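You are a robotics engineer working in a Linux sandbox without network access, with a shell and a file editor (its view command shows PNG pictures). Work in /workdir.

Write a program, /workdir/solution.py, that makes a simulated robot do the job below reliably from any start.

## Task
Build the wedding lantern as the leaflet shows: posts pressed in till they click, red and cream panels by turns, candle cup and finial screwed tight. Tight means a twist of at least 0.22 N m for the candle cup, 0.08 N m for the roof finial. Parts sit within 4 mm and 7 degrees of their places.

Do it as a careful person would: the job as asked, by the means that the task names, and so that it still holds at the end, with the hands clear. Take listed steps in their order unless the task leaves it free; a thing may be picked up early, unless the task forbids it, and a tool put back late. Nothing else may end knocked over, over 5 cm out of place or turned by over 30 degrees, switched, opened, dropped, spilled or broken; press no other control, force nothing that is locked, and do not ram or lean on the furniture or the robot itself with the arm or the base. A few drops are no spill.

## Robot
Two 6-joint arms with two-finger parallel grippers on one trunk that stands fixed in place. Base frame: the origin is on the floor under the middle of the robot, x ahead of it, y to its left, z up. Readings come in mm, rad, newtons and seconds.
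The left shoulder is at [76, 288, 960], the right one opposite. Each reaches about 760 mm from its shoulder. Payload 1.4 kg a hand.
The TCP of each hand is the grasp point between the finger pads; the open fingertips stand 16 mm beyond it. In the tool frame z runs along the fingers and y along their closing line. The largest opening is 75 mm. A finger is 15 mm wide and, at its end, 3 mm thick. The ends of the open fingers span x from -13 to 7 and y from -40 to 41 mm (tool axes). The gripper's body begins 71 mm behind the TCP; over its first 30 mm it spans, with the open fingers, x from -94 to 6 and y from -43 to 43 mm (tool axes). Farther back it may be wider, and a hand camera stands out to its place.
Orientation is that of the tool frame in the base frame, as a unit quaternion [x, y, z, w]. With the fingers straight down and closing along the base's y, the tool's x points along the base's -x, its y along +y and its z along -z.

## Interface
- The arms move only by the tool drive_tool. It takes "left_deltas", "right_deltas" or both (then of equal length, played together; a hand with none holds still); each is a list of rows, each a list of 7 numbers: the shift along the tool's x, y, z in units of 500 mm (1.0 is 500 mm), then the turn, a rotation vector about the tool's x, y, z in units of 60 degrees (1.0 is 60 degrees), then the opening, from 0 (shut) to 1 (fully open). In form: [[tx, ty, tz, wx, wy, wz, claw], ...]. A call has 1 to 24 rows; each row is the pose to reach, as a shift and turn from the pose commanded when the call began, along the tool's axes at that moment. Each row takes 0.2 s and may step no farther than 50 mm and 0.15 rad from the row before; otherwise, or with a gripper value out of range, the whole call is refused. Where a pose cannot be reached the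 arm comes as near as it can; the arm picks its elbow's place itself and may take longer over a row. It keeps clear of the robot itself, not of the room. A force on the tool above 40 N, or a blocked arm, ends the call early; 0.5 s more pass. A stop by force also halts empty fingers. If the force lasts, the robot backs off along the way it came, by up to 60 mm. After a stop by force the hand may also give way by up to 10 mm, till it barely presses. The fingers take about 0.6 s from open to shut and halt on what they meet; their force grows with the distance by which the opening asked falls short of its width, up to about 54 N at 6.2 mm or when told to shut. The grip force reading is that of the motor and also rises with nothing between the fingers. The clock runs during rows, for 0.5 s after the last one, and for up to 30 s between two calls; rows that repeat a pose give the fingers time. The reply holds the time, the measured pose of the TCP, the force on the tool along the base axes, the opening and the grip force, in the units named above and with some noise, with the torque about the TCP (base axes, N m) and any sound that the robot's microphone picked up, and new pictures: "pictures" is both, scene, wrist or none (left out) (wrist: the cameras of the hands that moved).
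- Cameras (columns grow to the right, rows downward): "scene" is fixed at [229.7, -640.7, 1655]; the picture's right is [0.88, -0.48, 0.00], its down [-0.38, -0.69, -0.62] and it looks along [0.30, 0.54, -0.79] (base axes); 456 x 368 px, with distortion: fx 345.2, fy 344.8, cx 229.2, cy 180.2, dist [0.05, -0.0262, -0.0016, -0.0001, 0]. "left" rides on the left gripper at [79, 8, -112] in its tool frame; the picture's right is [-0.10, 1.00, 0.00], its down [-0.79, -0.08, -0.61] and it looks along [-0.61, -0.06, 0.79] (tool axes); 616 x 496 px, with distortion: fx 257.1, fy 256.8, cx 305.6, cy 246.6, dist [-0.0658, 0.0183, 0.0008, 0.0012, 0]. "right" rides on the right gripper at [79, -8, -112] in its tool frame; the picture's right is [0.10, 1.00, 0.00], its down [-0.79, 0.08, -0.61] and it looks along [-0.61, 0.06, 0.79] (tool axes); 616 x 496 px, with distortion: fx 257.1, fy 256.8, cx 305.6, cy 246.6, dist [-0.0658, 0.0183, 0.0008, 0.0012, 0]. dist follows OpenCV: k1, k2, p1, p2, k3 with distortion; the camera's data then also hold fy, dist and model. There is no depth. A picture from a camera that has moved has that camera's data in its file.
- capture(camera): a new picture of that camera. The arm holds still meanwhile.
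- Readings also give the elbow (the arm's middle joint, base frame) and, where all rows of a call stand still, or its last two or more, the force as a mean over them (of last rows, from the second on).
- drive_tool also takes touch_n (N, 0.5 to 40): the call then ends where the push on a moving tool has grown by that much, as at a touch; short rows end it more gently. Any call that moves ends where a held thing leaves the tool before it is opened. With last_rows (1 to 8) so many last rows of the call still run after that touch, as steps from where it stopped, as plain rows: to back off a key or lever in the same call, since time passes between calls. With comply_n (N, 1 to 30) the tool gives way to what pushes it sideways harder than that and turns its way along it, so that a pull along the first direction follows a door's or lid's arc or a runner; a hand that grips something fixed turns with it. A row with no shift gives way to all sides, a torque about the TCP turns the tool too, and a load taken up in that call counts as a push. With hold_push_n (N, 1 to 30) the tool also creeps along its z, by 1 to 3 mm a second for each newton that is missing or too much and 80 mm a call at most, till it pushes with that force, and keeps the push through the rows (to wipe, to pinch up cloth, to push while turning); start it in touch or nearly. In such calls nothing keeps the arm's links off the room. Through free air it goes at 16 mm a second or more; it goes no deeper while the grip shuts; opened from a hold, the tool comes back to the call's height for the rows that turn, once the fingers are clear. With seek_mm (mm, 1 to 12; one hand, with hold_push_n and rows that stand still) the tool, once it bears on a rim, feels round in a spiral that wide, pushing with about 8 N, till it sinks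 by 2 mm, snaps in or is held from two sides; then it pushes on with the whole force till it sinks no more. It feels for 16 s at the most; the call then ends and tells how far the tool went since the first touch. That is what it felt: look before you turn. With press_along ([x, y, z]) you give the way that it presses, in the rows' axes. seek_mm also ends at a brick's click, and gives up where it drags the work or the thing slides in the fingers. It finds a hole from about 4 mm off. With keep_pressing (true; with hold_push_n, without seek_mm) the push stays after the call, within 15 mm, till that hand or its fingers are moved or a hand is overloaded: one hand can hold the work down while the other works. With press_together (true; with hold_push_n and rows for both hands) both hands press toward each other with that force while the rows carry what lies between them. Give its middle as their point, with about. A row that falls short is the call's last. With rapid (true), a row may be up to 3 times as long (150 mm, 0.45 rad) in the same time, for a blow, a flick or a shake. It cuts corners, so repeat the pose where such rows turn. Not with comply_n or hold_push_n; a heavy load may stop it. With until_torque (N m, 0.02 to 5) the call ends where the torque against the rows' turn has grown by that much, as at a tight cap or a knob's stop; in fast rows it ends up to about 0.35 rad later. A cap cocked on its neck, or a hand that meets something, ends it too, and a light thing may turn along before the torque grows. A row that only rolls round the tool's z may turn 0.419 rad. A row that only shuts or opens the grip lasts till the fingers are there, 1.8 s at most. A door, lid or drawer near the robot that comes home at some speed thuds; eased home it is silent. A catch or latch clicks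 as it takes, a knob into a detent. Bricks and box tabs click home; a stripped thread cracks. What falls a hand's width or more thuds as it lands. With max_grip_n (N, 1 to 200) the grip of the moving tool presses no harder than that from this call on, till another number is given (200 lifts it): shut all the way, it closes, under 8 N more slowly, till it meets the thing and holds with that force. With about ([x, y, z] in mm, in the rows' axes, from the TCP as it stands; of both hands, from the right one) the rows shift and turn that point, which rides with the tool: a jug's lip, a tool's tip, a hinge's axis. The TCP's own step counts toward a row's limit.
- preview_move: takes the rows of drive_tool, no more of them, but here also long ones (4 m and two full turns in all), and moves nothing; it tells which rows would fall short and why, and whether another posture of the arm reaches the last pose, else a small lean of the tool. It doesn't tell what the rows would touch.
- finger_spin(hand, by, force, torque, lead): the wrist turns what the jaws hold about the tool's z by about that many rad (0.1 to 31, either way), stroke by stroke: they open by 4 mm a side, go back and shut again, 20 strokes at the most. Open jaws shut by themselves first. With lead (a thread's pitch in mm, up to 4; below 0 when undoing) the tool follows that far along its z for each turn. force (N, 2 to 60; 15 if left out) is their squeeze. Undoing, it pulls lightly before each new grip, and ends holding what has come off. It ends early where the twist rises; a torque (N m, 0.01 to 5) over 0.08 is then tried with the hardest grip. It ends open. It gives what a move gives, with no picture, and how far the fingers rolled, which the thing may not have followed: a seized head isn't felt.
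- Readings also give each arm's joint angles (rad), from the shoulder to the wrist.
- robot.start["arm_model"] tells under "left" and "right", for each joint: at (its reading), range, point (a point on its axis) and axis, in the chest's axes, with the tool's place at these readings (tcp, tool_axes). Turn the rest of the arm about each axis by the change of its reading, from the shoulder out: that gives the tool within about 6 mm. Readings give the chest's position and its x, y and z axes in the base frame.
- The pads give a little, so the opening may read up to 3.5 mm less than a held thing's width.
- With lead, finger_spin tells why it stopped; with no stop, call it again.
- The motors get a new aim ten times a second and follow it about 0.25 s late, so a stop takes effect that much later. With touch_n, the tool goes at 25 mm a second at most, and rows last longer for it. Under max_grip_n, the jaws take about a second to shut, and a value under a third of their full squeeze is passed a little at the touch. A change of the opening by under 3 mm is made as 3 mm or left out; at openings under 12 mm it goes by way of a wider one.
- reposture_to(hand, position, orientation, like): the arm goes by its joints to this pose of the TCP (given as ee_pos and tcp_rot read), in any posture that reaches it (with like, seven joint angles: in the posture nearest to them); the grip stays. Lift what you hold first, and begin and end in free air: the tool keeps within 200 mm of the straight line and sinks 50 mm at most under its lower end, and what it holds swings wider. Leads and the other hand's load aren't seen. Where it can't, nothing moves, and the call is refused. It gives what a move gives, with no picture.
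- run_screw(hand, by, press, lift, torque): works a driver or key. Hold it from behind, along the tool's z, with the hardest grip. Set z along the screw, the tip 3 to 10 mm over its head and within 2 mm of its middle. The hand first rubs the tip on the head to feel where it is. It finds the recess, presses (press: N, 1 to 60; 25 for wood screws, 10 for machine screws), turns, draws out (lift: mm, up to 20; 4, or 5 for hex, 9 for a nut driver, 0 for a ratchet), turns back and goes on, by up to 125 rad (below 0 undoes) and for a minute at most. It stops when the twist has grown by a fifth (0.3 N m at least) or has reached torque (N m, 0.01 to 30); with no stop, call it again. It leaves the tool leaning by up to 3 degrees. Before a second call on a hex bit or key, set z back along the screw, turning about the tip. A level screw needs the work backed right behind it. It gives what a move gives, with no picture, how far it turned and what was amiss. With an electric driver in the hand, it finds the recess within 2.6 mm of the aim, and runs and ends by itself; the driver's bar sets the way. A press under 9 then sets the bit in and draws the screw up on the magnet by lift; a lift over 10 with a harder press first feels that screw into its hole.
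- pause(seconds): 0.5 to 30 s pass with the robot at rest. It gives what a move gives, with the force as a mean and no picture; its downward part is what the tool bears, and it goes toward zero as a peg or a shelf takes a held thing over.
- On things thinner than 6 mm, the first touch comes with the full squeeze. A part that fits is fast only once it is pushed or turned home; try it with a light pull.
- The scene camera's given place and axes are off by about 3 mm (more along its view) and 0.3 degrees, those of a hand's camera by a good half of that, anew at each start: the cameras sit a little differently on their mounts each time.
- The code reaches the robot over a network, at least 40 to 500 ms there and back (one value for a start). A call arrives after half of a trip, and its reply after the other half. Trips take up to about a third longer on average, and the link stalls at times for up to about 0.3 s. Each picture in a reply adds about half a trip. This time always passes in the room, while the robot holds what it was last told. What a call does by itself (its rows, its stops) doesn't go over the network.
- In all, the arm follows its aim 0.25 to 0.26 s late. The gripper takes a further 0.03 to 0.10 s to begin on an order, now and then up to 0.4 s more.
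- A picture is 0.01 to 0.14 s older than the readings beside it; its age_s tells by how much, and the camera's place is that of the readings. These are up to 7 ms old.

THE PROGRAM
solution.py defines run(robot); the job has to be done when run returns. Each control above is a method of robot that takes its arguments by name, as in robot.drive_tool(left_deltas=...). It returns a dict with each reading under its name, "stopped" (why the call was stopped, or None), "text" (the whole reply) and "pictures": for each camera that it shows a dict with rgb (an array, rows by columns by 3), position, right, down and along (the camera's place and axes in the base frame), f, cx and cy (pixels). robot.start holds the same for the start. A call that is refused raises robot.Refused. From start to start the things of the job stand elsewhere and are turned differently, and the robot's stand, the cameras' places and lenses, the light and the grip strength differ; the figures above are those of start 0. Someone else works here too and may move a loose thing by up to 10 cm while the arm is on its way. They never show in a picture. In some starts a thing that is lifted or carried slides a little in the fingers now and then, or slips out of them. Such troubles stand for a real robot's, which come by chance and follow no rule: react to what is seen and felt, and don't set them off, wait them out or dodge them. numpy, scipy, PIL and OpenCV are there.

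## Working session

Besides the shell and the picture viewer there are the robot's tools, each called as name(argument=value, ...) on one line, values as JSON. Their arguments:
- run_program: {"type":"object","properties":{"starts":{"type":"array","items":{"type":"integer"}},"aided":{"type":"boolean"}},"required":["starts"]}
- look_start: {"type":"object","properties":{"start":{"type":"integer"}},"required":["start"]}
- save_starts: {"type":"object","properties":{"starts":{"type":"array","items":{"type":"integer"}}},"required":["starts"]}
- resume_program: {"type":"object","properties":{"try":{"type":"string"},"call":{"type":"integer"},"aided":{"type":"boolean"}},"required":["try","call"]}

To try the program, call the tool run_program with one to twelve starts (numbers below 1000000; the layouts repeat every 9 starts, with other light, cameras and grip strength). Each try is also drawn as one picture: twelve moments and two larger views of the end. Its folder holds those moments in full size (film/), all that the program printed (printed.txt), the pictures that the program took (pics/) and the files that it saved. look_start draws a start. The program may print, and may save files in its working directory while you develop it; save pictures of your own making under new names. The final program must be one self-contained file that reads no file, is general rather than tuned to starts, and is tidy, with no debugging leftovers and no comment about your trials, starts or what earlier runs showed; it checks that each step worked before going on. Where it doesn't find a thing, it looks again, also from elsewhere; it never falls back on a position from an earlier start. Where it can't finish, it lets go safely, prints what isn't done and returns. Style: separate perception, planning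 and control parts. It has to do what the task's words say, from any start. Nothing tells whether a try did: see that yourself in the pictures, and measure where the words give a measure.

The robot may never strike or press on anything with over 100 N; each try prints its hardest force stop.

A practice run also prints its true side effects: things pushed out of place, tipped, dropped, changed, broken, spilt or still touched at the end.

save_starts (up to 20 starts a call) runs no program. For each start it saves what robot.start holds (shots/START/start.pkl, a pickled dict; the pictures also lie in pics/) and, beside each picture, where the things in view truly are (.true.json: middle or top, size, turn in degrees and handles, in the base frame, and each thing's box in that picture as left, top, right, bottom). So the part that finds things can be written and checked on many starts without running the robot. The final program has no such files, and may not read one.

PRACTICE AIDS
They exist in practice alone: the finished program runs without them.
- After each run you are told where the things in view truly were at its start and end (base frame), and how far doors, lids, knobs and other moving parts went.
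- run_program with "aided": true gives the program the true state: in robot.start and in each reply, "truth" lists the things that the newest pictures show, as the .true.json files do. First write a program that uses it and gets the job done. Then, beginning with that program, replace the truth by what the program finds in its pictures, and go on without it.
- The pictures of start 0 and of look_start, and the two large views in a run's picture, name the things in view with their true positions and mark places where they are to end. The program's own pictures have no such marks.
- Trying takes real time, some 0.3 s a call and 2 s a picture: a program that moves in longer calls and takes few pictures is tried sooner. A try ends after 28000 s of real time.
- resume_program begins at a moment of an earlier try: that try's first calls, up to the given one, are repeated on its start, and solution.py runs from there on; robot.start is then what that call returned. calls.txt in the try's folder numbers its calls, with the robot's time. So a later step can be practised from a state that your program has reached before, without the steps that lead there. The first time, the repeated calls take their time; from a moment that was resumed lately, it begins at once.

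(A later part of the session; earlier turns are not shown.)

run_program(starts=[63,64,65,66,67,68,69,70,71,72,73,74])

```text
start 63: the program ran to its end; ended at 1439 s after 883 calls; force stops 0; side effects: none; picture: runs/031_start63/film.png
truly, at the start (base frame, mm): lantern deck middle [533.0, 154.0, 756.0], turned -98.0 degrees; battery candle middle [460.0, -56.0, 768.0], turned -119.0 degrees; wedding panel middle [477.0, -225.0, 803.0], turned -90.0 degrees; blossom panel middle [476.0, -387.0, 803.0], turned -90.0 degrees; wedding panel middle [477.0, -279.0, 803.0], turned -90.0 degrees; blossom panel middle [476.0, -441.0, 803.0], turned -90.0 degrees; wedding panel middle [476.0, -333.0, 803.0], turned -90.0 degrees; blossom panel middle [475.0, -495.0, 803.0], turned -90.0 degrees; lantern crown middle [661.0, 361.0, 748.0], turned -98.0 degrees; lantern roof middle [696.0, 180.0, 772.0], turned -96.0 degrees; candle cup middle [493.0, 36.0, 754.0], turned -108.0 degrees; lantern post middle [548.0, -226.0, 818.0], turned -90.0 degrees; lantern post middle [548.0, -280.0, 818.0], turned -90.0 degrees; lantern post middle [547.0, -334.0, 818.0], turned -90.0 degrees; lantern post middle [547.0, -388.0, 818.0], turned -90.0 degrees; lantern post middle [547.0, -442.0, 818.0], turned -90.0 degrees
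truly, at the end (base frame, mm): lantern deck middle [489.0, -86.0, 786.0], turned -93.0 degrees; blossom panel middle [510.0, -128.0, 833.0], turned -63.0 degrees; wedding panel middle [460.0, -130.0, 833.0], turned -123.0 degrees; blossom panel middle [518.0, -42.0, 833.0], turned -123.0 degrees; wedding panel middle [469.0, -43.0, 833.0], turned -63.0 degrees; blossom panel middle [439.0, -83.0, 833.0], turned -3.0 degrees; lantern crown middle [489.0, -86.0, 901.0], turned -154.0 degrees; lantern roof middle [489.0, -86.0, 933.0], turned -157.0 degrees; candle cup middle [489.0, -86.0, 817.0], turned -136.0 degrees; lantern post middle [538.0, -118.0, 841.0], turned -73.0 degrees; lantern post middle [441.0, -54.0, 841.0], turned -44.0 degrees; lantern post middle [486.0, -144.0, 841.0], turned -53.0 degrees; lantern post middle [437.0, -112.0, 841.0], turned -44.0 degrees; roof finial middle [489.0, -86.0, 974.0], turned -84.0 degrees; panel rack middle [504.0, -360.0, 753.0], turned -90.0 degrees; lantern foot middle [489.0, -86.0, 776.0], turned -98.0 degrees
red panel 2: the red panel 2 doesn't go in
cream panel 3: the cream panel 3 doesn't go in
The lantern is built.

start 64: the program ran to its end; ended at 1774 s after 927 calls; force stops 0; side effects: none; picture: runs/031_start64/film.png
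truly, at the start (base frame, mm): lantern deck middle [561.0, 153.0, 756.0], turned -98.0 degrees; battery candle middle [491.0, -55.0, 768.0], turned -98.0 degrees; wedding panel middle [497.0, -194.0, 803.0], turned -103.0 degrees; blossom panel middle [461.0, -351.0, 803.0], turned -103.0 degrees; wedding panel middle [485.0, -246.0, 803.0], turned -103.0 degrees; blossom panel middle [449.0, -404.0, 803.0], turned -103.0 degrees; wedding panel middle [473.0, -299.0, 803.0], turned -103.0 degrees; blossom panel middle [436.0, -457.0, 803.0], turned -103.0 degrees; lantern crown middle [623.0, 361.0, 748.0], turned -122.0 degrees; lantern roof middle [719.0, 133.0, 772.0], turned -97.0 degrees; candle cup middle [482.0, 8.0, 754.0], turned -101.0 degrees; lantern post middle [567.0, -210.0, 818.0], turned -103.0 degrees; lantern post middle [554.0, -262.0, 818.0], turned -103.0 degrees; lantern post middle [542.0, -315.0, 818.0], turned -103.0 degrees; lantern post middle [530.0, -367.0, 818.0], turned -103.0 degrees; lantern post middle [518.0, -420.0, 818.0], turned -103.0 degrees
truly, at the end (base frame, mm): lantern deck middle [495.0, -95.0, 786.0], turned -96.0 degrees; wedding panel middle [548.0, -101.0, 833.0], turned -6.0 degrees; blossom panel middle [513.0, -138.0, 833.0], turned -66.0 degrees; wedding panel middle [466.0, -133.0, 833.0], turned -126.0 degrees; blossom panel middle [525.0, -55.0, 833.0], turned -126.0 degrees; blossom panel middle [443.0, -89.0, 833.0], turned -6.0 degrees; lantern crown middle [495.0, -95.0, 901.0], turned -157.0 degrees; lantern roof middle [495.0, -95.0, 933.0], turned -100.0 degrees; candle cup middle [494.0, -95.0, 817.0], turned -112.0 degrees; lantern post middle [548.0, -72.0, 841.0], turned -67.0 degrees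; lantern post middle [541.0, -129.0, 841.0], turned -77.0 degrees; lantern post middle [448.0, -61.0, 841.0], turned -56.0 degrees; lantern post middle [488.0, -153.0, 841.0], turned -67.0 degrees; lantern post middle [442.0, -118.0, 841.0], turned -56.0 degrees; roof finial middle [495.0, -95.0, 974.0], turned -110.0 degrees; panel rack middle [494.0, -331.0, 753.0], turned -103.0 degrees
the candle: the candle doesn't go in
cream panel 2: the cream panel 2 doesn't go in
The lantern is built.

start 65: the program ran to its end; ended at 1376 s after 781 calls; force stops 0; side effects: lant roof on the floor; picture: runs/031_start65/film.png
truly, at the start (base frame, mm): lantern deck middle [486.0, 120.0, 756.0], turned -97.0 degrees; battery candle middle [584.0, 36.0, 768.0], turned -113.0 degrees; wedding panel middle [440.0, -194.0, 803.0], turned -91.0 degrees; blossom panel middle [439.0, -356.0, 803.0], turned -91.0 degrees; wedding panel middle [440.0, -248.0, 803.0], turned -91.0 degrees; blossom panel middle [438.0, -410.0, 803.0], turned -91.0 degrees; wedding panel middle [439.0, -302.0, 803.0], turned -91.0 degrees; blossom panel middle [438.0, -464.0, 803.0], turned -91.0 degrees; lantern crown middle [529.0, 313.0, 748.0], turned -109.0 degrees; lantern roof middle [686.0, 192.0, 772.0], turned -99.0 degrees; candle cup middle [424.0, 10.0, 754.0], turned -104.0 degrees; lantern post middle [511.0, -194.0, 818.0], turned -91.0 degrees; lantern post middle [511.0, -248.0, 818.0], turned -91.0 degrees; lantern post middle [510.0, -302.0, 818.0], turned -91.0 degrees; lantern post middle [510.0, -356.0, 818.0], turned -91.0 degrees; lantern post middle [509.0, -410.0, 818.0], turned -91.0 degrees
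truly, at the end (base frame, mm): lantern deck middle [451.0, -63.0, 786.0], turned -155.0 degrees; wedding panel middle [501.0, -67.0, 833.0], turned -5.0 degrees; blossom panel middle [473.0, -111.0, 833.0], turned -65.0 degrees; wedding panel middle [420.0, -107.0, 833.0], turned -125.0 degrees; blossom panel middle [479.0, -22.0, 833.0], turned -125.0 degrees; wedding panel middle [429.0, -16.0, 833.0], turned -65.0 degrees; blossom panel middle [400.0, -59.0, 833.0], turned -5.0 degrees; lantern crown middle [451.0, -64.0, 901.0], turned -155.0 degrees; lantern roof middle [358.0, 822.0, 32.0], turned -122.0 degrees; lantern post middle [503.0, -38.0, 841.0], turned -55.0 degrees; lantern post middle [455.0, -5.0, 841.0], turned -55.0 degrees; lantern post middle [498.0, -96.0, 841.0], turned -65.0 degrees; lantern post middle [403.0, -30.0, 841.0], turned -45.0 degrees; lantern post middle [446.0, -121.0, 841.0], turned -55.0 degrees; lantern post middle [398.0, -88.0, 841.0], turned -46.0 degrees; panel rack middle [467.0, -329.0, 753.0], turned -91.0 degrees
red panel 2: the red panel 2 doesn't go in
the finial: the foot isn't where it was
the finial: the arm fell short
the finial: the arm fell short
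the finial: it found no way there; nothing moved
the finial: the finial doesn't show in the fingers
the finial: the foot isn't where it was
the finial: there is no free way for the arm
the finial: there is no free way for the arm
the finial: there is no free way for the arm
the finial: there is no free way for the arm
the finial: there is no free way for the arm
the finial: there is no free way for the arm
the finial: there is no free way for the arm
the finial: there is no free way for the arm
the finial: there is no free way for the arm
the finial: there is no free way for the arm
emptying the left hand: stopped in row 16 (left hand): the held thing left the tool; the commanded pose is now the measured one
Not done: the finial

start 66: the program ran to its end; ended at 1489 s after 880 calls; force stops 0; side effects: none; picture: runs/031_start66/film.png
truly, at the start (base frame, mm): lantern deck middle [499.0, 119.0, 756.0], turned -108.0 degrees; battery candle middle [461.0, -57.0, 768.0], turned -100.0 degrees; wedding panel middle [548.0, -308.0, 803.0], turned -122.0 degrees; blossom panel middle [463.0, -446.0, 803.0], turned -122.0 degrees; wedding panel middle [520.0, -354.0, 803.0], turned -122.0 degrees; blossom panel middle [434.0, -492.0, 803.0], turned -122.0 degrees; wedding panel middle [491.0, -400.0, 803.0], turned -122.0 degrees; blossom panel middle [406.0, -538.0, 803.0], turned -122.0 degrees; lantern crown middle [535.0, 305.0, 748.0], turned -93.0 degrees; lantern roof middle [685.0, 157.0, 772.0], turned -100.0 degrees; candle cup middle [465.0, -1.0, 754.0], turned -86.0 degrees; lantern post middle [608.0, -346.0, 818.0], turned -122.0 degrees; lantern post middle [580.0, -391.0, 818.0], turned -122.0 degrees; lantern post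 middle [552.0, -437.0, 818.0], turned -122.0 degrees; lantern post middle [523.0, -483.0, 818.0], turned -122.0 degrees; lantern post middle [495.0, -529.0, 818.0], turned -122.0 degrees
truly, at the end (base frame, mm): lantern deck middle [494.0, -106.0, 786.0], turned -159.0 degrees; wedding panel middle [547.0, -114.0, 833.0], turned -9.0 degrees; blossom panel middle [512.0, -155.0, 833.0], turned -69.0 degrees; wedding panel middle [462.0, -145.0, 833.0], turned -129.0 degrees; wedding panel middle [477.0, -62.0, 833.0], turned -69.0 degrees; blossom panel middle [444.0, -99.0, 833.0], turned -9.0 degrees; lantern crown middle [494.0, -106.0, 901.0], turned -160.0 degrees; lantern roof middle [494.0, -106.0, 933.0], turned -162.0 degrees; lantern post middle [503.0, -49.0, 841.0], turned -89.0 degrees; lantern post middle [539.0, -143.0, 841.0], turned -89.0 degrees; lantern post middle [449.0, -70.0, 841.0], turned -79.0 degrees; lantern post middle [485.0, -164.0, 841.0], turned -79.0 degrees; lantern post middle [440.0, -127.0, 841.0], turned -58.0 degrees; roof finial middle [494.0, -106.0, 974.0], turned -61.0 degrees; panel rack middle [501.0, -438.0, 753.0], turned -122.0 degrees; lantern foot middle [494.0, -106.0, 776.0], turned -105.0 degrees
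red panel 2: the red panel 2 doesn't go in
cream panel 1: the cream panel 1 doesn't go in
The lantern is built.

start 67: the program ran to its end; ended at 1514 s after 897 calls; force stops 0; side effects: none; picture: runs/031_start67/film.png
truly, at the start (base frame, mm): lantern deck middle [506.0, 119.0, 756.0], turned -87.0 degrees; battery candle middle [453.0, -72.0, 768.0], turned -114.0 degrees; wedding panel middle [482.0, -224.0, 803.0], turned -111.0 degrees; blossom panel middle [424.0, -375.0, 803.0], turned -111.0 degrees; wedding panel middle [462.0, -275.0, 803.0], turned -111.0 degrees; blossom panel middle [404.0, -426.0, 803.0], turned -111.0 degrees; wedding panel middle [443.0, -325.0, 803.0], turned -111.0 degrees; blossom panel middle [385.0, -476.0, 803.0], turned -111.0 degrees; lantern crown middle [546.0, 323.0, 748.0], turned -112.0 degrees; lantern roof middle [722.0, 147.0, 772.0], turned -76.0 degrees; candle cup middle [461.0, -2.0, 754.0], turned -83.0 degrees; lantern post middle [548.0, -250.0, 818.0], turned -111.0 degrees; lantern post middle [529.0, -300.0, 818.0], turned -111.0 degrees; lantern post middle [509.0, -350.0, 818.0], turned -111.0 degrees; lantern post middle [490.0, -401.0, 818.0], turned -111.0 degrees; lantern post middle [471.0, -451.0, 818.0], turned -111.0 degrees
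truly, at the end (base frame, mm): lantern deck middle [467.0, -65.0, 786.0], turned -92.0 degrees; wedding panel middle [517.0, -66.0, 833.0], turned -2.0 degrees; blossom panel middle [491.0, -109.0, 833.0], turned -62.0 degrees; wedding panel middle [441.0, -107.0, 833.0], turned -122.0 degrees; blossom panel middle [494.0, -22.0, 833.0], turned -122.0 degrees; blossom panel middle [417.0, -63.0, 833.0], turned -2.0 degrees; lantern crown middle [467.0, -65.0, 901.0], turned -153.0 degrees; lantern roof middle [467.0, -65.0, 933.0], turned -95.0 degrees; lantern post middle [518.0, -37.0, 841.0], turned -61.0 degrees; lantern post middle [516.0, -95.0, 841.0], turned -72.0 degrees; lantern post middle [418.0, -34.0, 841.0], turned -63.0 degrees; lantern post middle [465.0, -123.0, 841.0], turned -72.0 degrees; lantern post middle [416.0, -92.0, 841.0], turned -82.0 degrees; roof finial middle [467.0, -65.0, 974.0], turned -96.0 degrees; panel rack middle [459.0, -360.0, 753.0], turned -111.0 degrees; lantern foot middle [468.0, -65.0, 776.0], turned -102.0 degrees
The lantern is built.

start 68: the program ran to its end; ended at 1561 s after 958 calls; force stops 0; side effects: none; picture: runs/031_start68/film.png
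truly, at the start (base frame, mm): lantern deck middle [565.0, 73.0, 756.0], turned -109.0 degrees; battery candle middle [462.0, -116.0, 768.0], turned -118.0 degrees; wedding panel middle [441.0, -232.0, 803.0], turned -101.0 degrees; blossom panel middle [410.0, -391.0, 803.0], turned -101.0 degrees; wedding panel middle [431.0, -285.0, 803.0], turned -101.0 degrees; blossom panel middle [400.0, -444.0, 803.0], turned -101.0 degrees; wedding panel middle [420.0, -338.0, 803.0], turned -101.0 degrees; blossom panel middle [389.0, -497.0, 803.0], turned -101.0 degrees; lantern crown middle [635.0, 277.0, 748.0], turned -89.0 degrees; lantern roof middle [792.0, 138.0, 772.0], turned -109.0 degrees; candle cup middle [513.0, -51.0, 754.0], turned -86.0 degrees; lantern post middle [511.0, -245.0, 818.0], turned -101.0 degrees; lantern post middle [500.0, -298.0, 818.0], turned -101.0 degrees; lantern post middle [490.0, -351.0, 818.0], turned -101.0 degrees; lantern post middle [480.0, -404.0, 818.0], turned -101.0 degrees; lantern post middle [469.0, -457.0, 818.0], turned -101.0 degrees
truly, at the end (base frame, mm): lantern deck middle [495.0, -110.0, 786.0], turned -159.0 degrees; wedding panel middle [544.0, -118.0, 833.0], turned -8.0 degrees; blossom panel middle [514.0, -160.0, 833.0], turned -69.0 degrees; wedding panel middle [463.0, -149.0, 833.0], turned -128.0 degrees; blossom panel middle [445.0, -102.0, 833.0], turned -9.0 degrees; lantern crown middle [495.0, -110.0, 901.0], turned -160.0 degrees; lantern roof middle [495.0, -110.0, 933.0], turned 78.0 degrees; candle cup middle [495.0, -109.0, 817.0], turned -120.0 degrees; lantern post middle [540.0, -146.0, 841.0], turned -69.0 degrees; lantern post middle [449.0, -74.0, 841.0], turned -48.0 degrees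; lantern post middle [486.0, -167.0, 841.0], turned -68.0 degrees; lantern post middle [440.0, -131.0, 841.0], turned -49.0 degrees; roof finial middle [495.0, -110.0, 974.0], turned -74.0 degrees; panel rack middle [443.0, -370.0, 753.0], turned -101.0 degrees; lantern foot middle [495.0, -109.0, 776.0], turned -106.0 degrees
the candle cup: the arm fell short
the roof: stopped in row 4 (left hand): the held thing left the tool; the commanded pose is now the measured one
the roof: stopped in row 24 (left hand): the held thing left the tool; the commanded pose is now the measured one
The lantern is built.

start 69: the program ran to its end; ended at 1371 s after 871 calls; force stops 0; side effects: none; picture: runs/031_start69/film.png
truly, at the start (base frame, mm): lantern deck middle [530.0, 160.0, 756.0], turned -100.0 degrees; battery candle middle [463.0, -132.0, 768.0], turned -93.0 degrees; wedding panel middle [467.0, -233.0, 803.0], turned -100.0 degrees; blossom panel middle [439.0, -393.0, 803.0], turned -100.0 degrees; wedding panel middle [458.0, -287.0, 803.0], turned -100.0 degrees; blossom panel middle [430.0, -446.0, 803.0], turned -100.0 degrees; wedding panel middle [448.0, -340.0, 803.0], turned -100.0 degrees; blossom panel middle [420.0, -499.0, 803.0], turned -100.0 degrees; lantern crown middle [551.0, 350.0, 748.0], turned -101.0 degrees; lantern roof middle [714.0, 213.0, 772.0], turned -92.0 degrees; candle cup middle [491.0, 22.0, 754.0], turned -110.0 degrees; lantern post middle [537.0, -246.0, 818.0], turned -100.0 degrees; lantern post middle [527.0, -299.0, 818.0], turned -100.0 degrees; lantern post middle [518.0, -352.0, 818.0], turned -100.0 degrees; lantern post middle [509.0, -405.0, 818.0], turned -100.0 degrees; lantern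 post middle [500.0, -458.0, 818.0], turned -100.0 degrees
truly, at the end (base frame, mm): lantern deck middle [476.0, -100.0, 786.0], turned -94.0 degrees; wedding panel middle [526.0, -103.0, 833.0], turned -4.0 degrees; blossom panel middle [497.0, -145.0, 833.0], turned -64.0 degrees; wedding panel middle [447.0, -141.0, 833.0], turned -124.0 degrees; blossom panel middle [423.0, -95.0, 833.0], turned -4.0 degrees; lantern crown middle [476.0, -100.0, 901.0], turned -155.0 degrees; lantern roof middle [476.0, -100.0, 933.0], turned -158.0 degrees; candle cup middle [476.0, -100.0, 817.0], turned -140.0 degrees; lantern post middle [524.0, -132.0, 841.0], turned -85.0 degrees; lantern post middle [471.0, -157.0, 841.0], turned -74.0 degrees; lantern post middle [428.0, -67.0, 841.0], turned -44.0 degrees; lantern post middle [424.0, -125.0, 841.0], turned -45.0 degrees; roof finial middle [476.0, -100.0, 974.0], turned -72.0 degrees; panel rack middle [471.0, -371.0, 753.0], turned -100.0 degrees; lantern foot middle [476.0, -100.0, 776.0], turned -97.0 degrees
red panel 2: the red panel 2 doesn't go in
The lantern is built.

start 70: the program ran to its end; ended at 1417 s after 845 calls; force stops 0; side effects: none; picture: runs/031_start70/film.png
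truly, at the start (base frame, mm): lantern deck middle [505.0, 165.0, 756.0], turned -95.0 degrees; battery candle middle [466.0, -32.0, 768.0], turned -92.0 degrees; wedding panel middle [530.0, -177.0, 803.0], turned -116.0 degrees; blossom panel middle [459.0, -322.0, 803.0], turned -116.0 degrees; wedding panel middle [506.0, -225.0, 803.0], turned -116.0 degrees; blossom panel middle [436.0, -371.0, 803.0], turned -116.0 degrees; wedding panel middle [483.0, -274.0, 803.0], turned -116.0 degrees; blossom panel middle [412.0, -420.0, 803.0], turned -116.0 degrees; lantern crown middle [513.0, 353.0, 748.0], turned -99.0 degrees; lantern roof middle [685.0, 207.0, 772.0], turned -94.0 degrees; candle cup middle [464.0, 31.0, 754.0], turned -70.0 degrees; lantern post middle [594.0, -208.0, 818.0], turned -116.0 degrees; lantern post middle [570.0, -256.0, 818.0], turned -116.0 degrees; lantern post middle [547.0, -305.0, 818.0], turned -116.0 degrees; lantern post middle [523.0, -353.0, 818.0], turned -116.0 degrees; lantern post middle [500.0, -402.0, 818.0], turned -116.0 degrees
truly, at the end (base frame, mm): lantern deck middle [466.0, -38.0, 786.0], turned -140.0 degrees; battery candle middle [465.0, -38.0, 846.0], turned -103.0 degrees; blossom panel middle [497.0, -74.0, 833.0], turned -50.0 degrees; wedding panel middle [448.0, -88.0, 833.0], turned -110.0 degrees; blossom panel middle [484.0, 9.0, 833.0], turned -110.0 degrees; blossom panel middle [417.0, -46.0, 833.0], turned 10.0 degrees; lantern crown middle [467.0, -38.0, 901.0], turned -141.0 degrees; lantern roof middle [467.0, -38.0, 933.0], turned -143.0 degrees; candle cup middle [466.0, -38.0, 817.0], turned -113.0 degrees; lantern post middle [511.0, -1.0, 841.0], turned -121.0 degrees; lantern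 post middle [521.0, -58.0, 841.0], turned -90.0 degrees; lantern post middle [476.0, -95.0, 841.0], turned -79.0 degrees; lantern post middle [412.0, -18.0, 841.0], turned -60.0 degrees; lantern post middle [422.0, -75.0, 841.0], turned -63.0 degrees; roof finial middle [467.0, -38.0, 974.0], turned -48.0 degrees; panel rack middle [496.0, -310.0, 753.0], turned -116.0 degrees
bringing the lantern within reach: the finial isn't where it was
The lantern is built.

start 71: the program ran to its end; ended at 1397 s after 829 calls; force stops 0; side effects: lant finial is still touched; picture: runs/031_start71/film.png
truly, at the start (base frame, mm): lantern deck middle [491.0, 201.0, 756.0], turned -94.0 degrees; battery candle middle [461.0, -7.0, 768.0], turned -109.0 degrees; wedding panel middle [502.0, -159.0, 803.0], turned -93.0 degrees; blossom panel middle [492.0, -321.0, 803.0], turned -93.0 degrees; wedding panel middle [498.0, -213.0, 803.0], turned -93.0 degrees; blossom panel middle [489.0, -375.0, 803.0], turned -93.0 degrees; wedding panel middle [495.0, -267.0, 803.0], turned -93.0 degrees; blossom panel middle [485.0, -429.0, 803.0], turned -93.0 degrees; lantern crown middle [529.0, 404.0, 748.0], turned -90.0 degrees; lantern roof middle [742.0, 285.0, 772.0], turned -64.0 degrees; candle cup middle [476.0, 74.0, 754.0], turned -81.0 degrees; lantern post middle [572.0, -163.0, 818.0], turned -93.0 degrees; lantern post middle [569.0, -217.0, 818.0], turned -93.0 degrees; lantern post middle [566.0, -271.0, 818.0], turned -93.0 degrees; lantern post middle [563.0, -325.0, 818.0], turned -93.0 degrees; lantern post middle [560.0, -379.0, 818.0], turned -93.0 degrees
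truly, at the end (base frame, mm): lantern deck middle [456.0, -39.0, 786.0], turned -88.0 degrees; battery candle middle [458.0, -38.0, 846.0], turned -107.0 degrees; wedding panel middle [506.0, -37.0, 833.0], turned 2.0 degrees; blossom panel middle [485.0, -84.0, 833.0], turned -58.0 degrees; wedding panel middle [432.0, -83.0, 833.0], turned -118.0 degrees; blossom panel middle [480.0, 5.0, 833.0], turned -118.0 degrees; wedding panel middle [431.0, 1.0, 833.0], turned -58.0 degrees; blossom panel middle [409.0, -40.0, 833.0], turned 2.0 degrees; lantern crown middle [457.0, -40.0, 901.0], turned -148.0 degrees; lantern roof middle [441.0, 106.0, 941.0], turned 2.0 degrees; lantern post middle [506.0, -8.0, 841.0], turned -58.0 degrees; lantern post middle [454.0, 19.0, 841.0], turned -59.0 degrees; lantern post middle [507.0, -66.0, 841.0], turned -68.0 degrees; lantern post middle [405.0, -11.0, 841.0], turned -48.0 degrees; lantern post middle [458.0, -97.0, 841.0], turned -58.0 degrees; lantern post middle [407.0, -69.0, 841.0], turned -48.0 degrees
s no free way for the arm
emptying the left hand: there is no free way for the arm
emptying the left hand: there is no free way for the arm
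emptying the left hand: there is no free way for the arm
emptying the left hand: there is no free way for the arm
emptying the left hand: there is no free way for the arm
emptying the left hand: there is no free way for the arm
emptying the left hand: there is no free way for the arm
emptying the left hand: there is no free way for the arm
emptying the left hand: there is no free way for the arm
taking the left hand away: it found no way there; nothing moved
taking the left hand away: there is no free way for the arm
taking the left hand away: there is no free way for the arm
taking the left hand away: there is no free way for the arm
taking the left hand away: there is no free way for the arm
taking the left hand away: there is no free way for the arm
taking the left hand away: there is no free way for the arm
taking the left hand away: there is no free way for the arm
taking the left hand away: there is no free way for the arm
taking the left hand away: there is no free way for the arm
taking the left hand away: there is no free way for the arm
taking the left hand away: there is no free way for the arm
taking the left hand away: there is no free way for the arm
taking the left hand away: there is no free way for the arm
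taking the left hand away: there is no free way for the arm
taking the left hand away: there is no free way for the arm
taking the right hand away: there is no free way for the arm
taking the right hand away: there is no free way for the arm
taking the right hand away: there is no free way for the arm
taking the right hand away: there is no free way for the arm
taking the right hand away: there is no free way for the arm
taking the right hand away: there is no free way for the arm
taking the right hand away: there is no free way for the arm
taking the right hand away: there is no free way for the arm
taking the right hand away: there is no free way for the arm
taking the right hand away: there is no free way for the arm
taking the right hand away: there is no free way for the arm
taking the right hand away: there is no free way for the arm
taking the right hand away: there is no free way for the arm
taking the right hand away: there is no free way for the arm
taking the right hand away: there is no free way for the arm
taking the right hand away: there is no free way for the arm
Not done: the finial

start 72: the program ran to its end; ended at 1184 s after 711 calls; force stops 0; side effects: none; picture: runs/031_start72/film.png
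truly, at the start (base frame, mm): lantern deck middle [533.0, 154.0, 756.0], turned -98.0 degrees; battery candle middle [460.0, -56.0, 768.0], turned -119.0 degrees; wedding panel middle [477.0, -225.0, 803.0], turned -90.0 degrees; blossom panel middle [476.0, -387.0, 803.0], turned -90.0 degrees; wedding panel middle [477.0, -279.0, 803.0], turned -90.0 degrees; blossom panel middle [476.0, -441.0, 803.0], turned -90.0 degrees; wedding panel middle [476.0, -333.0, 803.0], turned -90.0 degrees; blossom panel middle [475.0, -495.0, 803.0], turned -90.0 degrees; lantern crown middle [661.0, 361.0, 748.0], turned -98.0 degrees; lantern roof middle [696.0, 180.0, 772.0], turned -96.0 degrees; candle cup middle [493.0, 36.0, 754.0], turned -108.0 degrees; lantern post middle [548.0, -226.0, 818.0], turned -90.0 degrees; lantern post middle [548.0, -280.0, 818.0], turned -90.0 degrees; lantern post middle [547.0, -334.0, 818.0], turned -90.0 degrees; lantern post middle [547.0, -388.0, 818.0], turned -90.0 degrees; lantern post middle [547.0, -442.0, 818.0], turned -90.0 degrees
truly, at the end (base frame, mm): lantern deck middle [493.0, -88.0, 786.0], turned -94.0 degrees; battery candle middle [494.0, -87.0, 846.0], turned -134.0 degrees; wedding panel middle [543.0, -91.0, 833.0], turned -4.0 degrees; blossom panel middle [516.0, -135.0, 833.0], turned -64.0 degrees; wedding panel middle [465.0, -129.0, 833.0], turned -124.0 degrees; blossom panel middle [519.0, -49.0, 833.0], turned -124.0 degrees; wedding panel middle [472.0, -45.0, 833.0], turned -64.0 degrees; blossom panel middle [443.0, -84.0, 833.0], turned -4.0 degrees; lantern crown middle [577.0, 348.0, 748.0], turned -120.0 degrees; lantern roof middle [696.0, 180.0, 772.0], turned -96.0 degrees; candle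 cup middle [493.0, -87.0, 817.0], turned -146.0 degrees; lantern post middle [545.0, -62.0, 841.0], turned -55.0 degrees; lantern post middle [497.0, -30.0, 841.0], turned -54.0 degrees; lantern post middle [541.0, -120.0, 841.0], turned -64.0 degrees; lantern post middle [445.0, -55.0, 841.0], turned -43.0 degrees; lantern post middle [489.0, -145.0, 841.0], turned -54.0 degrees
post 2: the post 2 doesn't go in
post 4: the post 4 doesn't go in
red panel 2: the red panel 2 doesn't go in
the crown: the foot isn't where it was
the crown: there is no free way for the arm
the crown: there is no free way for the arm
the crown: there is no free way for the arm
the crown: there is no free way for the arm
the crown: there is no free way for the arm
the crown: there is no free way for the arm
the crown: there is no free way for the arm
the crown: there is no free way for the arm
the crown: there is no free way for the arm
the crown: there is no free way for the arm
the crown: there is no free way for the arm
the crown: there is no free way for the arm
the crown: there is no free way for the arm
the crown: there is no free way for the arm
the crown: there is no free way for the arm
Not done: the crown, the roof, the finial

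start 73: the program ran to its end; ended at 1618 s after 1072 calls; force stops 0; side effects: none; picture: runs/031_start73/film.png
truly, at the start (base frame, mm): lantern deck middle [561.0, 153.0, 756.0], turned -98.0 degrees; battery candle middle [491.0, -55.0, 768.0], turned -98.0 degrees; wedding panel middle [497.0, -194.0, 803.0], turned -103.0 degrees; blossom panel middle [461.0, -351.0, 803.0], turned -103.0 degrees; wedding panel middle [485.0, -246.0, 803.0], turned -103.0 degrees; blossom panel middle [449.0, -404.0, 803.0], turned -103.0 degrees; wedding panel middle [473.0, -299.0, 803.0], turned -103.0 degrees; blossom panel middle [436.0, -457.0, 803.0], turned -103.0 degrees; lantern crown middle [623.0, 361.0, 748.0], turned -122.0 degrees; lantern roof middle [719.0, 133.0, 772.0], turned -97.0 degrees; candle cup middle [482.0, 8.0, 754.0], turned -101.0 degrees; lantern post middle [567.0, -210.0, 818.0], turned -103.0 degrees; lantern post middle [554.0, -262.0, 818.0], turned -103.0 degrees; lantern post middle [542.0, -315.0, 818.0], turned -103.0 degrees; lantern post middle [530.0, -367.0, 818.0], turned -103.0 degrees; lantern post middle [518.0, -420.0, 818.0], turned -103.0 degrees
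truly, at the end (base frame, mm): lantern deck middle [494.0, -96.0, 786.0], turned -95.0 degrees; battery candle middle [492.0, -96.0, 846.0], turned -102.0 degrees; blossom panel middle [516.0, -145.0, 833.0], turned -65.0 degrees; wedding panel middle [464.0, -139.0, 833.0], turned -125.0 degrees; wedding panel middle [472.0, -48.0, 833.0], turned -65.0 degrees; blossom panel middle [444.0, -92.0, 833.0], turned -5.0 degrees; lantern crown middle [494.0, -96.0, 901.0], turned -156.0 degrees; lantern roof middle [494.0, -96.0, 933.0], turned -158.0 degrees; candle cup middle [493.0, -96.0, 817.0], turned -103.0 degrees; lantern post middle [499.0, -38.0, 841.0], turned -75.0 degrees; lantern post middle [541.0, -130.0, 841.0], turned -86.0 degrees; lantern post middle [446.0, -63.0, 841.0], turned -56.0 degrees; lantern post middle [489.0, -154.0, 841.0], turned -75.0 degrees; lantern post middle [441.0, -121.0, 841.0], turned -55.0 degrees; roof finial middle [494.0, -96.0, 974.0], turned -131.0 degrees; panel rack middle [494.0, -331.0, 753.0], turned -103.0 degrees
the candle: the candle doesn't go in
the candle: the candle doesn't go in
the candle: the candle doesn't go in
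the candle: the candle doesn't go in
post 3: the post 3 doesn't go in
the roof: stopped in row 6 (left hand): the held thing left the tool; the commanded pose is now the measured one
the finial: stopped in row 4 (right hand): the held thing left the tool; the commanded pose is now the measured one
the finial: stopped in row 5 (right hand): the held thing left the tool; the commanded pose is now the measured one
The lantern is built.

start 74: the program ran to its end; ended at 1616 s after 871 calls; force stops 0; side effects: none; picture: runs/031_start74/film.png
truly, at the start (base frame, mm): lantern deck middle [486.0, 120.0, 756.0], turned -97.0 degrees; battery candle middle [584.0, 36.0, 768.0], turned -113.0 degrees; wedding panel middle [440.0, -194.0, 803.0], turned -91.0 degrees; blossom panel middle [439.0, -356.0, 803.0], turned -91.0 degrees; wedding panel middle [440.0, -248.0, 803.0], turned -91.0 degrees; blossom panel middle [438.0, -410.0, 803.0], turned -91.0 degrees; wedding panel middle [439.0, -302.0, 803.0], turned -91.0 degrees; blossom panel middle [438.0, -464.0, 803.0], turned -91.0 degrees; lantern crown middle [529.0, 313.0, 748.0], turned -109.0 degrees; lantern roof middle [686.0, 192.0, 772.0], turned -99.0 degrees; candle cup middle [424.0, 10.0, 754.0], turned -104.0 degrees; lantern post middle [511.0, -194.0, 818.0], turned -91.0 degrees; lantern post middle [511.0, -248.0, 818.0], turned -91.0 degrees; lantern post middle [510.0, -302.0, 818.0], turned -91.0 degrees; lantern post middle [510.0, -356.0, 818.0], turned -91.0 degrees; lantern post middle [509.0, -410.0, 818.0], turned -91.0 degrees
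truly, at the end (base frame, mm): lantern deck middle [447.0, -59.0, 786.0], turned -148.0 degrees; wedding panel middle [497.0, -57.0, 833.0], turned 2.0 degrees; blossom panel middle [475.0, -104.0, 833.0], turned -58.0 degrees; wedding panel middle [423.0, -103.0, 833.0], turned -118.0 degrees; blossom panel middle [471.0, -15.0, 833.0], turned -118.0 degrees; wedding panel middle [421.0, -16.0, 833.0], turned -58.0 degrees; blossom panel middle [394.0, -61.0, 833.0], turned 2.0 degrees; lantern crown middle [448.0, -59.0, 901.0], turned -149.0 degrees; lantern roof middle [448.0, -59.0, 933.0], turned -152.0 degrees; candle cup middle [448.0, -59.0, 817.0], turned -135.0 degrees; lantern post middle [497.0, -29.0, 841.0], turned -49.0 degrees; lantern post middle [498.0, -86.0, 841.0], turned -68.0 degrees; lantern post middle [449.0, -117.0, 841.0], turned -58.0 degrees; lantern post middle [396.0, -31.0, 841.0], turned -39.0 degrees; lantern post middle [398.0, -89.0, 841.0], turned -48.0 degrees; roof finial middle [448.0, -59.0, 974.0], turned -115.0 degrees
red panel 1: the red panel 1 isn't where it was
The lantern is built.
```

```bash
cd /workdir; ls runs/031_start65 runs/030_start57; ls runs/031_start65/pics | tail -5; ls runs/031_start65/pics | wc -l; uniq -c runs/031_start71/printed.txt | head -20; sed -n '700,712p' runs/031_start65/calls.txt | cut -c1-220; cat dev/harness.py; cat dev/util.py
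```

```text
runs/030_start57:
calls.txt
cp_s0.pkl
cp_s1.pkl
film
film.png
log.pkl
log.txt
looks
pics
printed.txt
solution.py

runs/031_start65:
calls.txt
film
film.png
pics
printed.txt
solution.py
820_right.png
823_left.json
823_left.png
826_right.json
826_right.png
588
      1 red panel 3: the red panel 3 doesn't go in
      1 the finial: the finial doesn't line up
      1 the finial: the foot isn't where it was
     10 the finial: the arm fell short
      1 the finial: it found no way there; nothing moved
      1 the finial: the arm fell short
      1 the finial: it found no way there; nothing moved
      1 the finial: the arm fell short
     16 emptying the left hand: there is no free way for the arm
      1 taking the left hand away: it found no way there; nothing moved
     15 taking the left hand away: there is no free way for the arm
     16 taking the right hand away: there is no free way for the arm
      1 Not done: the finial
700 1177.8 s drive_tool
701 1179.3 s drive_tool
702 1185.0 s drive_tool
703 1186.6 s drive_tool
704 1187.5 s drive_tool
705 1188.7 s drive_tool
706 1190.0 s drive_tool
707 1190.8 s drive_tool
708 1192.1 s drive_tool
709 1192.9 s drive_tool
710 1194.1 s drive_tool
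711 1195.0 s drive_tool
712 1196.1 s drive_tool
# ---------------------------------------------------------------- development harness
import pickle, time, os, glob, traceback, re as _re
np.set_printoptions(precision=1, suppress=True, linewidth=200)
import builtins
cv2.setNumThreads(1)
_LOG = open('log.txt', 'w')
def print(*a): builtins.print(*a, file=_LOG, flush=True)
class Rec:
    def __init__(s, robot): s.r = robot; s.start = robot.start; s.Refused = robot.Refused; s.n = 0; s.calls = []; s.truth = {}; s.verbose = False
    def __getattr__(s, k):
        f = getattr(s.r, k)
        def g(**a):
            r = f(**a); s.n += 1; s.last = r
            s.calls.append((k, a, {x: y for x, y in r.items() if x != 'pictures'}))
            extra = [l for l in r['text'].split('\n') if not _re.match(r'(time_s|left_|right_|chest|left joints|right joints|stops so far|stopped in row)', l)]
            if (extra and k != 'capture') or r['stopped']: print('   #%d' % s.n, k, r['stopped'], extra)
            return r
        return g
LOOKS = []
def snapshot(w):
    fr = w.belief.frames
    return dict(P=w.belief.covariance.astype(np.float64).copy(), means=w.belief.means(), parents=[fr.index(f.parent) if f.parent else None for f in fr],
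                found=[t.found for t in w.things], arms={k: (a.reading, a.angles, a.width) for k, a in w.arms.items()})
def restore(w, s):
    fr = w.belief.frames
    if len(s['P']) != len(w.belief.covariance):
        keep = np.concatenate([f.slots[:len(m)] if m.ndim == 1 else f.slots for f, m in zip(fr, s['means'])]); w.belief.covariance[np.ix_(keep, keep)] = s['P']
        w.belief.restore([np.r_[m, f.mean[len(m):]] if m.ndim == 1 else m for f, m in zip(fr, s['means'])])
    else: w.belief.covariance = s['P'].copy(); w.belief.restore(s['means'])
    for f, p in zip(fr, s['parents']): f.parent = None if p is None else fr[p]
    for t, f in zip(w.things, s['found']): t.found = f
    for k, a in w.arms.items(): a.reading, a.angles, a.width = s['arms'][k]; a.motor = a.angles[0]; a.cached = None, None
def rel(T): return '[%.1f %.1f %.1f | %.1f %.1f %.1f]' % (*T[:3, 3], *(turn_vector(T) / DEG))
_observe, _view = observe, Hand.view
def _v(self, camera=None):
    v = _view(self, camera); name = v.name; r = REC.last; v.n = REC.n
    flush(); LOOKS.append(dict(n=REC.n, name=name, pic=r['pictures'][name], snap=snapshot(self.world), truth=r.get('truth'))); return v
Hand.view = _v
def observe(view, first=(), skipped=()):
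    t0 = time.process_time(); before = {t: inverse(view.camera.pose) @ t.pose for t in first}
    snap = snapshot(view.world); seen = _observe(view, first, skipped); o = ''
    for t in first:
        ol = Outline(view, t)
        if len(ol): ol.search(2)
        d = (inverse(view.camera.pose) @ t.pose - before[t])[:3, 3]
        o += ' %s %s n%d a%.2f d%s' % (t.name, seen.get(t), len(ol), ol.agreement() if len(ol) else 0, view.camera.pose[:3, :3] @ d)
    print('  look #%d %s%s seen %d missed %s %.1fs' % (getattr(view, 'n', 0), view.name, o, sum(x is True for x in seen.values()), [t.name for t, x in seen.items() if x is False], time.process_time() - t0))
    for l in LOOKS:
        if l['n'] == getattr(view, 'n', 0): l['first'] = [t.name for t in first]; l['skipped'] = [t.name for t in skipped]; l['after'] = view.world.belief.means(); l['snap'] = snap
    return seen
def checkpoint(b, name):
    print('== checkpoint', name, 'call', REC.n, 't', b.hands['left'].reply['time_s'], b.hands['right'].reply['time_s'])
    pickle.dump(dict(snap=snapshot(b.world), hands={k: (h.aim, h.trim, h.opening) for k, h in b.hands.items()}, n=REC.n, extra={k: (v.__dict__ if k == 'table' and v else v) for k, v in b.__dict__.items() if k not in ('robot', 'world', 'hands', 'eyes', 'watcher', 'refusals', 'handlings', 'misholds')}, start=START), open('cp_%s.pkl' % name, 'wb'))
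def begin(robot, resume=None):
    global REC, START
    REC = Rec(robot); START = robot.start; LOOKS.clear()
    if resume:
        c = pickle.load(open(glob.glob('/workdir/runs/%03d_*/cp_%s.pkl' % resume)[0], 'rb')); START = REC.start = c['start']; REC.n = c['n']; REC.last = robot.start
    b = Builder(REC)
    if resume:
        restore(b.world, c['snap']); b.__dict__.update({k: v for k, v in c['extra'].items() if k != 'table'})
        for k, h in b.hands.items(): h.aim, h.trim, h.opening = c['hands'][k]; h.reply = robot.start; h.aim_is_sure = True
    return b
def flush(keep=2):
    os.makedirs('looks', exist_ok=True)
    while len(LOOKS) > keep:
        l = LOOKS.pop(0); l['snap']['P'] = l['snap']['P'].astype(np.float32); l['pic'] = dict(l['pic'], rgb=cv2.imencode('.png', np.asarray(l['pic']['rgb'], np.uint8))[1])
        pickle.dump(l, open('looks/%04d.pkl' % l['n'], 'wb'))
def finish():
    flush(0); pickle.dump(dict(start=START, calls=REC.calls), open('log.pkl', 'wb'))
def run(robot):
    try: script(robot)
    except Exception: print(traceback.format_exc()); builtins.print(traceback.format_exc()[-600:])
    finish()
def tr(h, *names): return [(t['name'], t['centre'], t['yaw'], t['tilt']) for t in h.reply.get('truth', []) if any(n in t['name'] for n in names)]
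def go(b, first=None, last=None):
    steps = b.steps(); names = [n for n, _ in steps]
    for k in range(names.index(first) if first else 0, names.index(last) + 1 if last else len(steps)):
        print('STEP', names[k]); t0 = time.process_time()
        if not b.attempt(*steps[k]): print('FAILED', names[k]); builtins.print('FAILED', names[k]); return False
        checkpoint(b, 's%d' % k); print('   cpu %.1f' % (time.process_time() - t0), time.strftime('%H:%M:%S'))
    return True
import sys as _sys
def _wrap(owner, name, after):
    f = owner[name] if isinstance(owner, dict) else getattr(owner, name)
    def g(*a, **k):
        r = f(*a, **k); after(r, _sys._getframe(1).f_locals, *a); return r
    owner.__setitem__(name, g) if isinstance(owner, dict) else setattr(owner, name, g)
_wrap(Hand, 'miss', lambda r, l, h, *a: print("     miss %.2f" % r, rel(inverse(l['base'].pose @ l['target']) @ l['thing'].pose), "slack %.2f" % (h.arm.mean[25] / DEG)))
_wrap(Builder, 'offset_in_contact', lambda r, l, b, h, *a: print("     offset", rel(r), h.force()))
_wrap(globals(), 'follow_slip', lambda r, l, v, t: print("     held", r, rel(t.mean), t.parent.width))
_wrap(globals(), 'best_match', lambda r, l, v, t, *a: print("     match", rel(inverse(t.pose) @ r)))
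_wrap(globals(), 'follow_lean', lambda r, l, v, t: print("     placed", r, rel(inverse(l['where']) @ t.mean)))
_wrap(globals(), 'plan_stroke', lambda r, l, *a: print("   stroke", r[0], round((r[1] - r[2]) / DEG), round(r[3] / DEG)))
_wrap(globals(), 'confirm', lambda r, l, v, ts, p, m, d: r and print("   confirmed", ts[0].name, p and p.name, rel(ts[0].mean)))
_wrap(Hand, 'twist', lambda r, l, h: print("      twist %.2f" % r, h.reply[f"{h.side}_moment"], h.force()))
_wrap(Hand, 'look', lambda r, l, h, *a: 'heights' in l and print("   height %.2f" % (inverse(l['seat']) @ l['thing'].mean)[2, 3], rel(l['base'].pose)))
_wrap(Hand, 'set_opening', lambda r, l, h, o, *a: o == 0 and print("   width", r, '#%d' % REC.n))
from sol import *
import sol,pickle,json,time
np.set_printoptions(precision=2, suppress=True, linewidth=200)
def shot(i):
    s=pickle.load(open(f'/workdir/shots/{i}/start.pkl','rb')); tr={}
    for c in('scene','left','right'):
        for t in json.load(open(f'/workdir/shots/{i}/pics/000_{c}.true.json'))['things']: tr[(t['name'],tuple(t['centre']))]=t
    return s,list(tr.values())
NAMES={'lantern deck':'deck','lantern roof':'roof','lantern crown':'crown','candle cup':'cup','battery candle':'candle'}
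def truth_poses(tr):
    o={NAMES[t['name']]:level(*t['centre'][:2],740,t['yaw']*DEG) for t in tr if t['name'] in NAMES}
    P=[t for t in tr if t['name']=='wedding panel']
    if len(P)==3: o['rack']=level(*np.mean([t['centre'][:2] for t in P],0),740,P[0]['yaw']*DEG)@level(81,27)
    return o
def overlay(v,things=None,scale=2,crop=None,gamma=.8):
    im=(255*(np.clip(v.rgb[...,::-1],0,255)/255.)**gamma).astype(np.uint8); im=cv2.resize(im,None,fx=scale,fy=scale,interpolation=cv2.INTER_CUBIC); al=[]
    for t in things or v.world.known():
        o=Outline(v,t)
        if not len(o): continue
        o.search(2); ok=((np.abs(o.misses())<.8)&(o.strengths>3.5)).any(1); al.append(o.pixels)
        for p,k in zip(o.pixels,ok): cv2.circle(im,tuple(np.round(((p+.5)*scale-.5)*16).astype(int).tolist()),14,(0,255,0) if k else (255,0,255),-1,cv2.LINE_AA,4)
    if crop is not None and al:
        al=np.vstack(al); a=np.maximum((al.min(0)-crop)*scale,0).astype(int); b=((al.max(0)+crop)*scale).astype(int); im=im[a[1]:b[1],a[0]:b[0]]
    return im if v.name=='scene' else im[::-1,::-1].copy()
def grid(ims,cols=3,out='a'):
    h=max(i.shape[0] for i in ims); w=max(i.shape[1] for i in ims)
    ims=[np.pad(i,((0,h-i.shape[0]),(0,w-i.shape[1]),(0,0))) for i in ims]
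    while len(ims)%cols: ims.append(np.zeros_like(ims[0]))
    cv2.imwrite(f'/workdir/view/{out}.png',np.vstack([np.hstack(ims[i:i+cols]) for i in range(0,len(ims),cols)]))
FOOT=[(599,-68),(618,-72),(567,-82),(572,-97),(569,-97),(606,-150),(603,-55),(585,-45),(583,10)]
FIN=[(506,-158),(492,-100),(423,-119),(506,-190),(440,-129),(483,-169),(550,-177),(438,-85),(560,-101)]
def layout(i):
    s,tr=shot(i); w=World(s); tp=truth_poses(tr); tp['foot']=level(*FOOT[i%9],740); tp['finial']=level(*FIN[i%9],740)
    for n,T in tp.items(): getattr(w,n).put(None,T,np.zeros(6))
    for t in w.things: t.found=True
    for a in w.arms.values(): a.mean[:6]=np.array([0,-1.5,.5,3.4,0,0])*DEG; a.mean[18]=13
    return w
def hp(side,T):
    y=T[:3,1]; h=np.arctan2(-y[0],y[1]); return 'h%+.0f p%.0f'%(wrap(h-bearing(side,T[:3,3]))/DEG, np.arctan2(T[:3,2]@[np.cos(h),np.sin(h),0],-T[2,2])/DEG)
import glob
_h=open('/workdir/dev/harness.py').read(); exec(_h[_h.index('def snapshot'):_h.index('_observe, _view')])
class Lazy:
    def __init__(s,d): s.d=d
    def __iter__(s): return iter(sorted(int(f[-8:-4]) for f in glob.glob(s.d+'/looks/*.pkl')))
    def __getitem__(s,n):
        l=pickle.load(open(s.d+'/looks/%04d.pkl'%n,'rb')); l['pic']['rgb']=cv2.imdecode(l['pic']['rgb'],1); return l
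def load(run):
    d=glob.glob('/workdir/runs/%03d_*'%run) if isinstance(run,int) else glob.glob('/workdir/runs/%03d_start%s'%(int(run.split('.')[0]),run.split('.')[1] if '.' in run else '*'))
    L=pickle.load(open((glob.glob(d[0]+'/log.pkl')+glob.glob(d[0]+'/cp_*.pkl'))[0],'rb')); L['w']=World(L['start']); L['by']={l['n']:l for l in L['looks']} if 'looks' in L else Lazy(d[0]); L['dir']=d[0]; return L
def at(L,n,redo=True):
    l=L['by'][n]; w=L['w']; restore(w,l['snap']); w.belief.covariance=w.belief.covariance.astype(float); v=View(w,l['name'],l['pic'])
    v.first=[t for nm in l.get('first',[]) for t in w.things if t.name==nm]
    if redo: v.seen=observe(v,v.first)
    elif 'after' in l: w.belief.restore([np.r_[m, f.mean[len(m):]] if m.ndim == 1 else m for f, m in zip(w.belief.frames, l['after'])])
    return v
def label(im,s): cv2.putText(im,str(s),(3,14),0,.5,(0,255,255),1); return im
def rect(v,T,w,z0,z1,s=8,step=5,g=.6):
    e=apply(inverse(T),v.camera.place); d=unit(np.r_[-e[:2],0]); e=np.cross(d,Z)
    a=np.arange(-w,w,1/s); z=np.arange(z1,z0,-1/s); P=apply(T,a[None,:,None]*e+z[:,None,None]*Z)
    im=cv2.remap(v.rgb,v.pixels(P).astype(np.float32),None,cv2.INTER_CUBIC)[...,::-1]; im=(255*(np.clip(im,0,255)/255.)**g).astype(np.uint8).copy()
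    for k in range(int(np.ceil(z0/step)*step),int(z1),step):
        y=int((z1-k)*s); cv2.line(im,(0,y),(10,y),(0,255,255)); cv2.putText(im,str(k),(12,y+4),0,.35,(0,0,255))
    for k in range(-int(w/step)*step,int(w),step):
        x=int((k+w)*s); cv2.line(im,(x,im.shape[0]-10),(x,im.shape[0]),(0,255,255)); cv2.line(im,(x,0),(x,8),(0,255,255))
    return im
```

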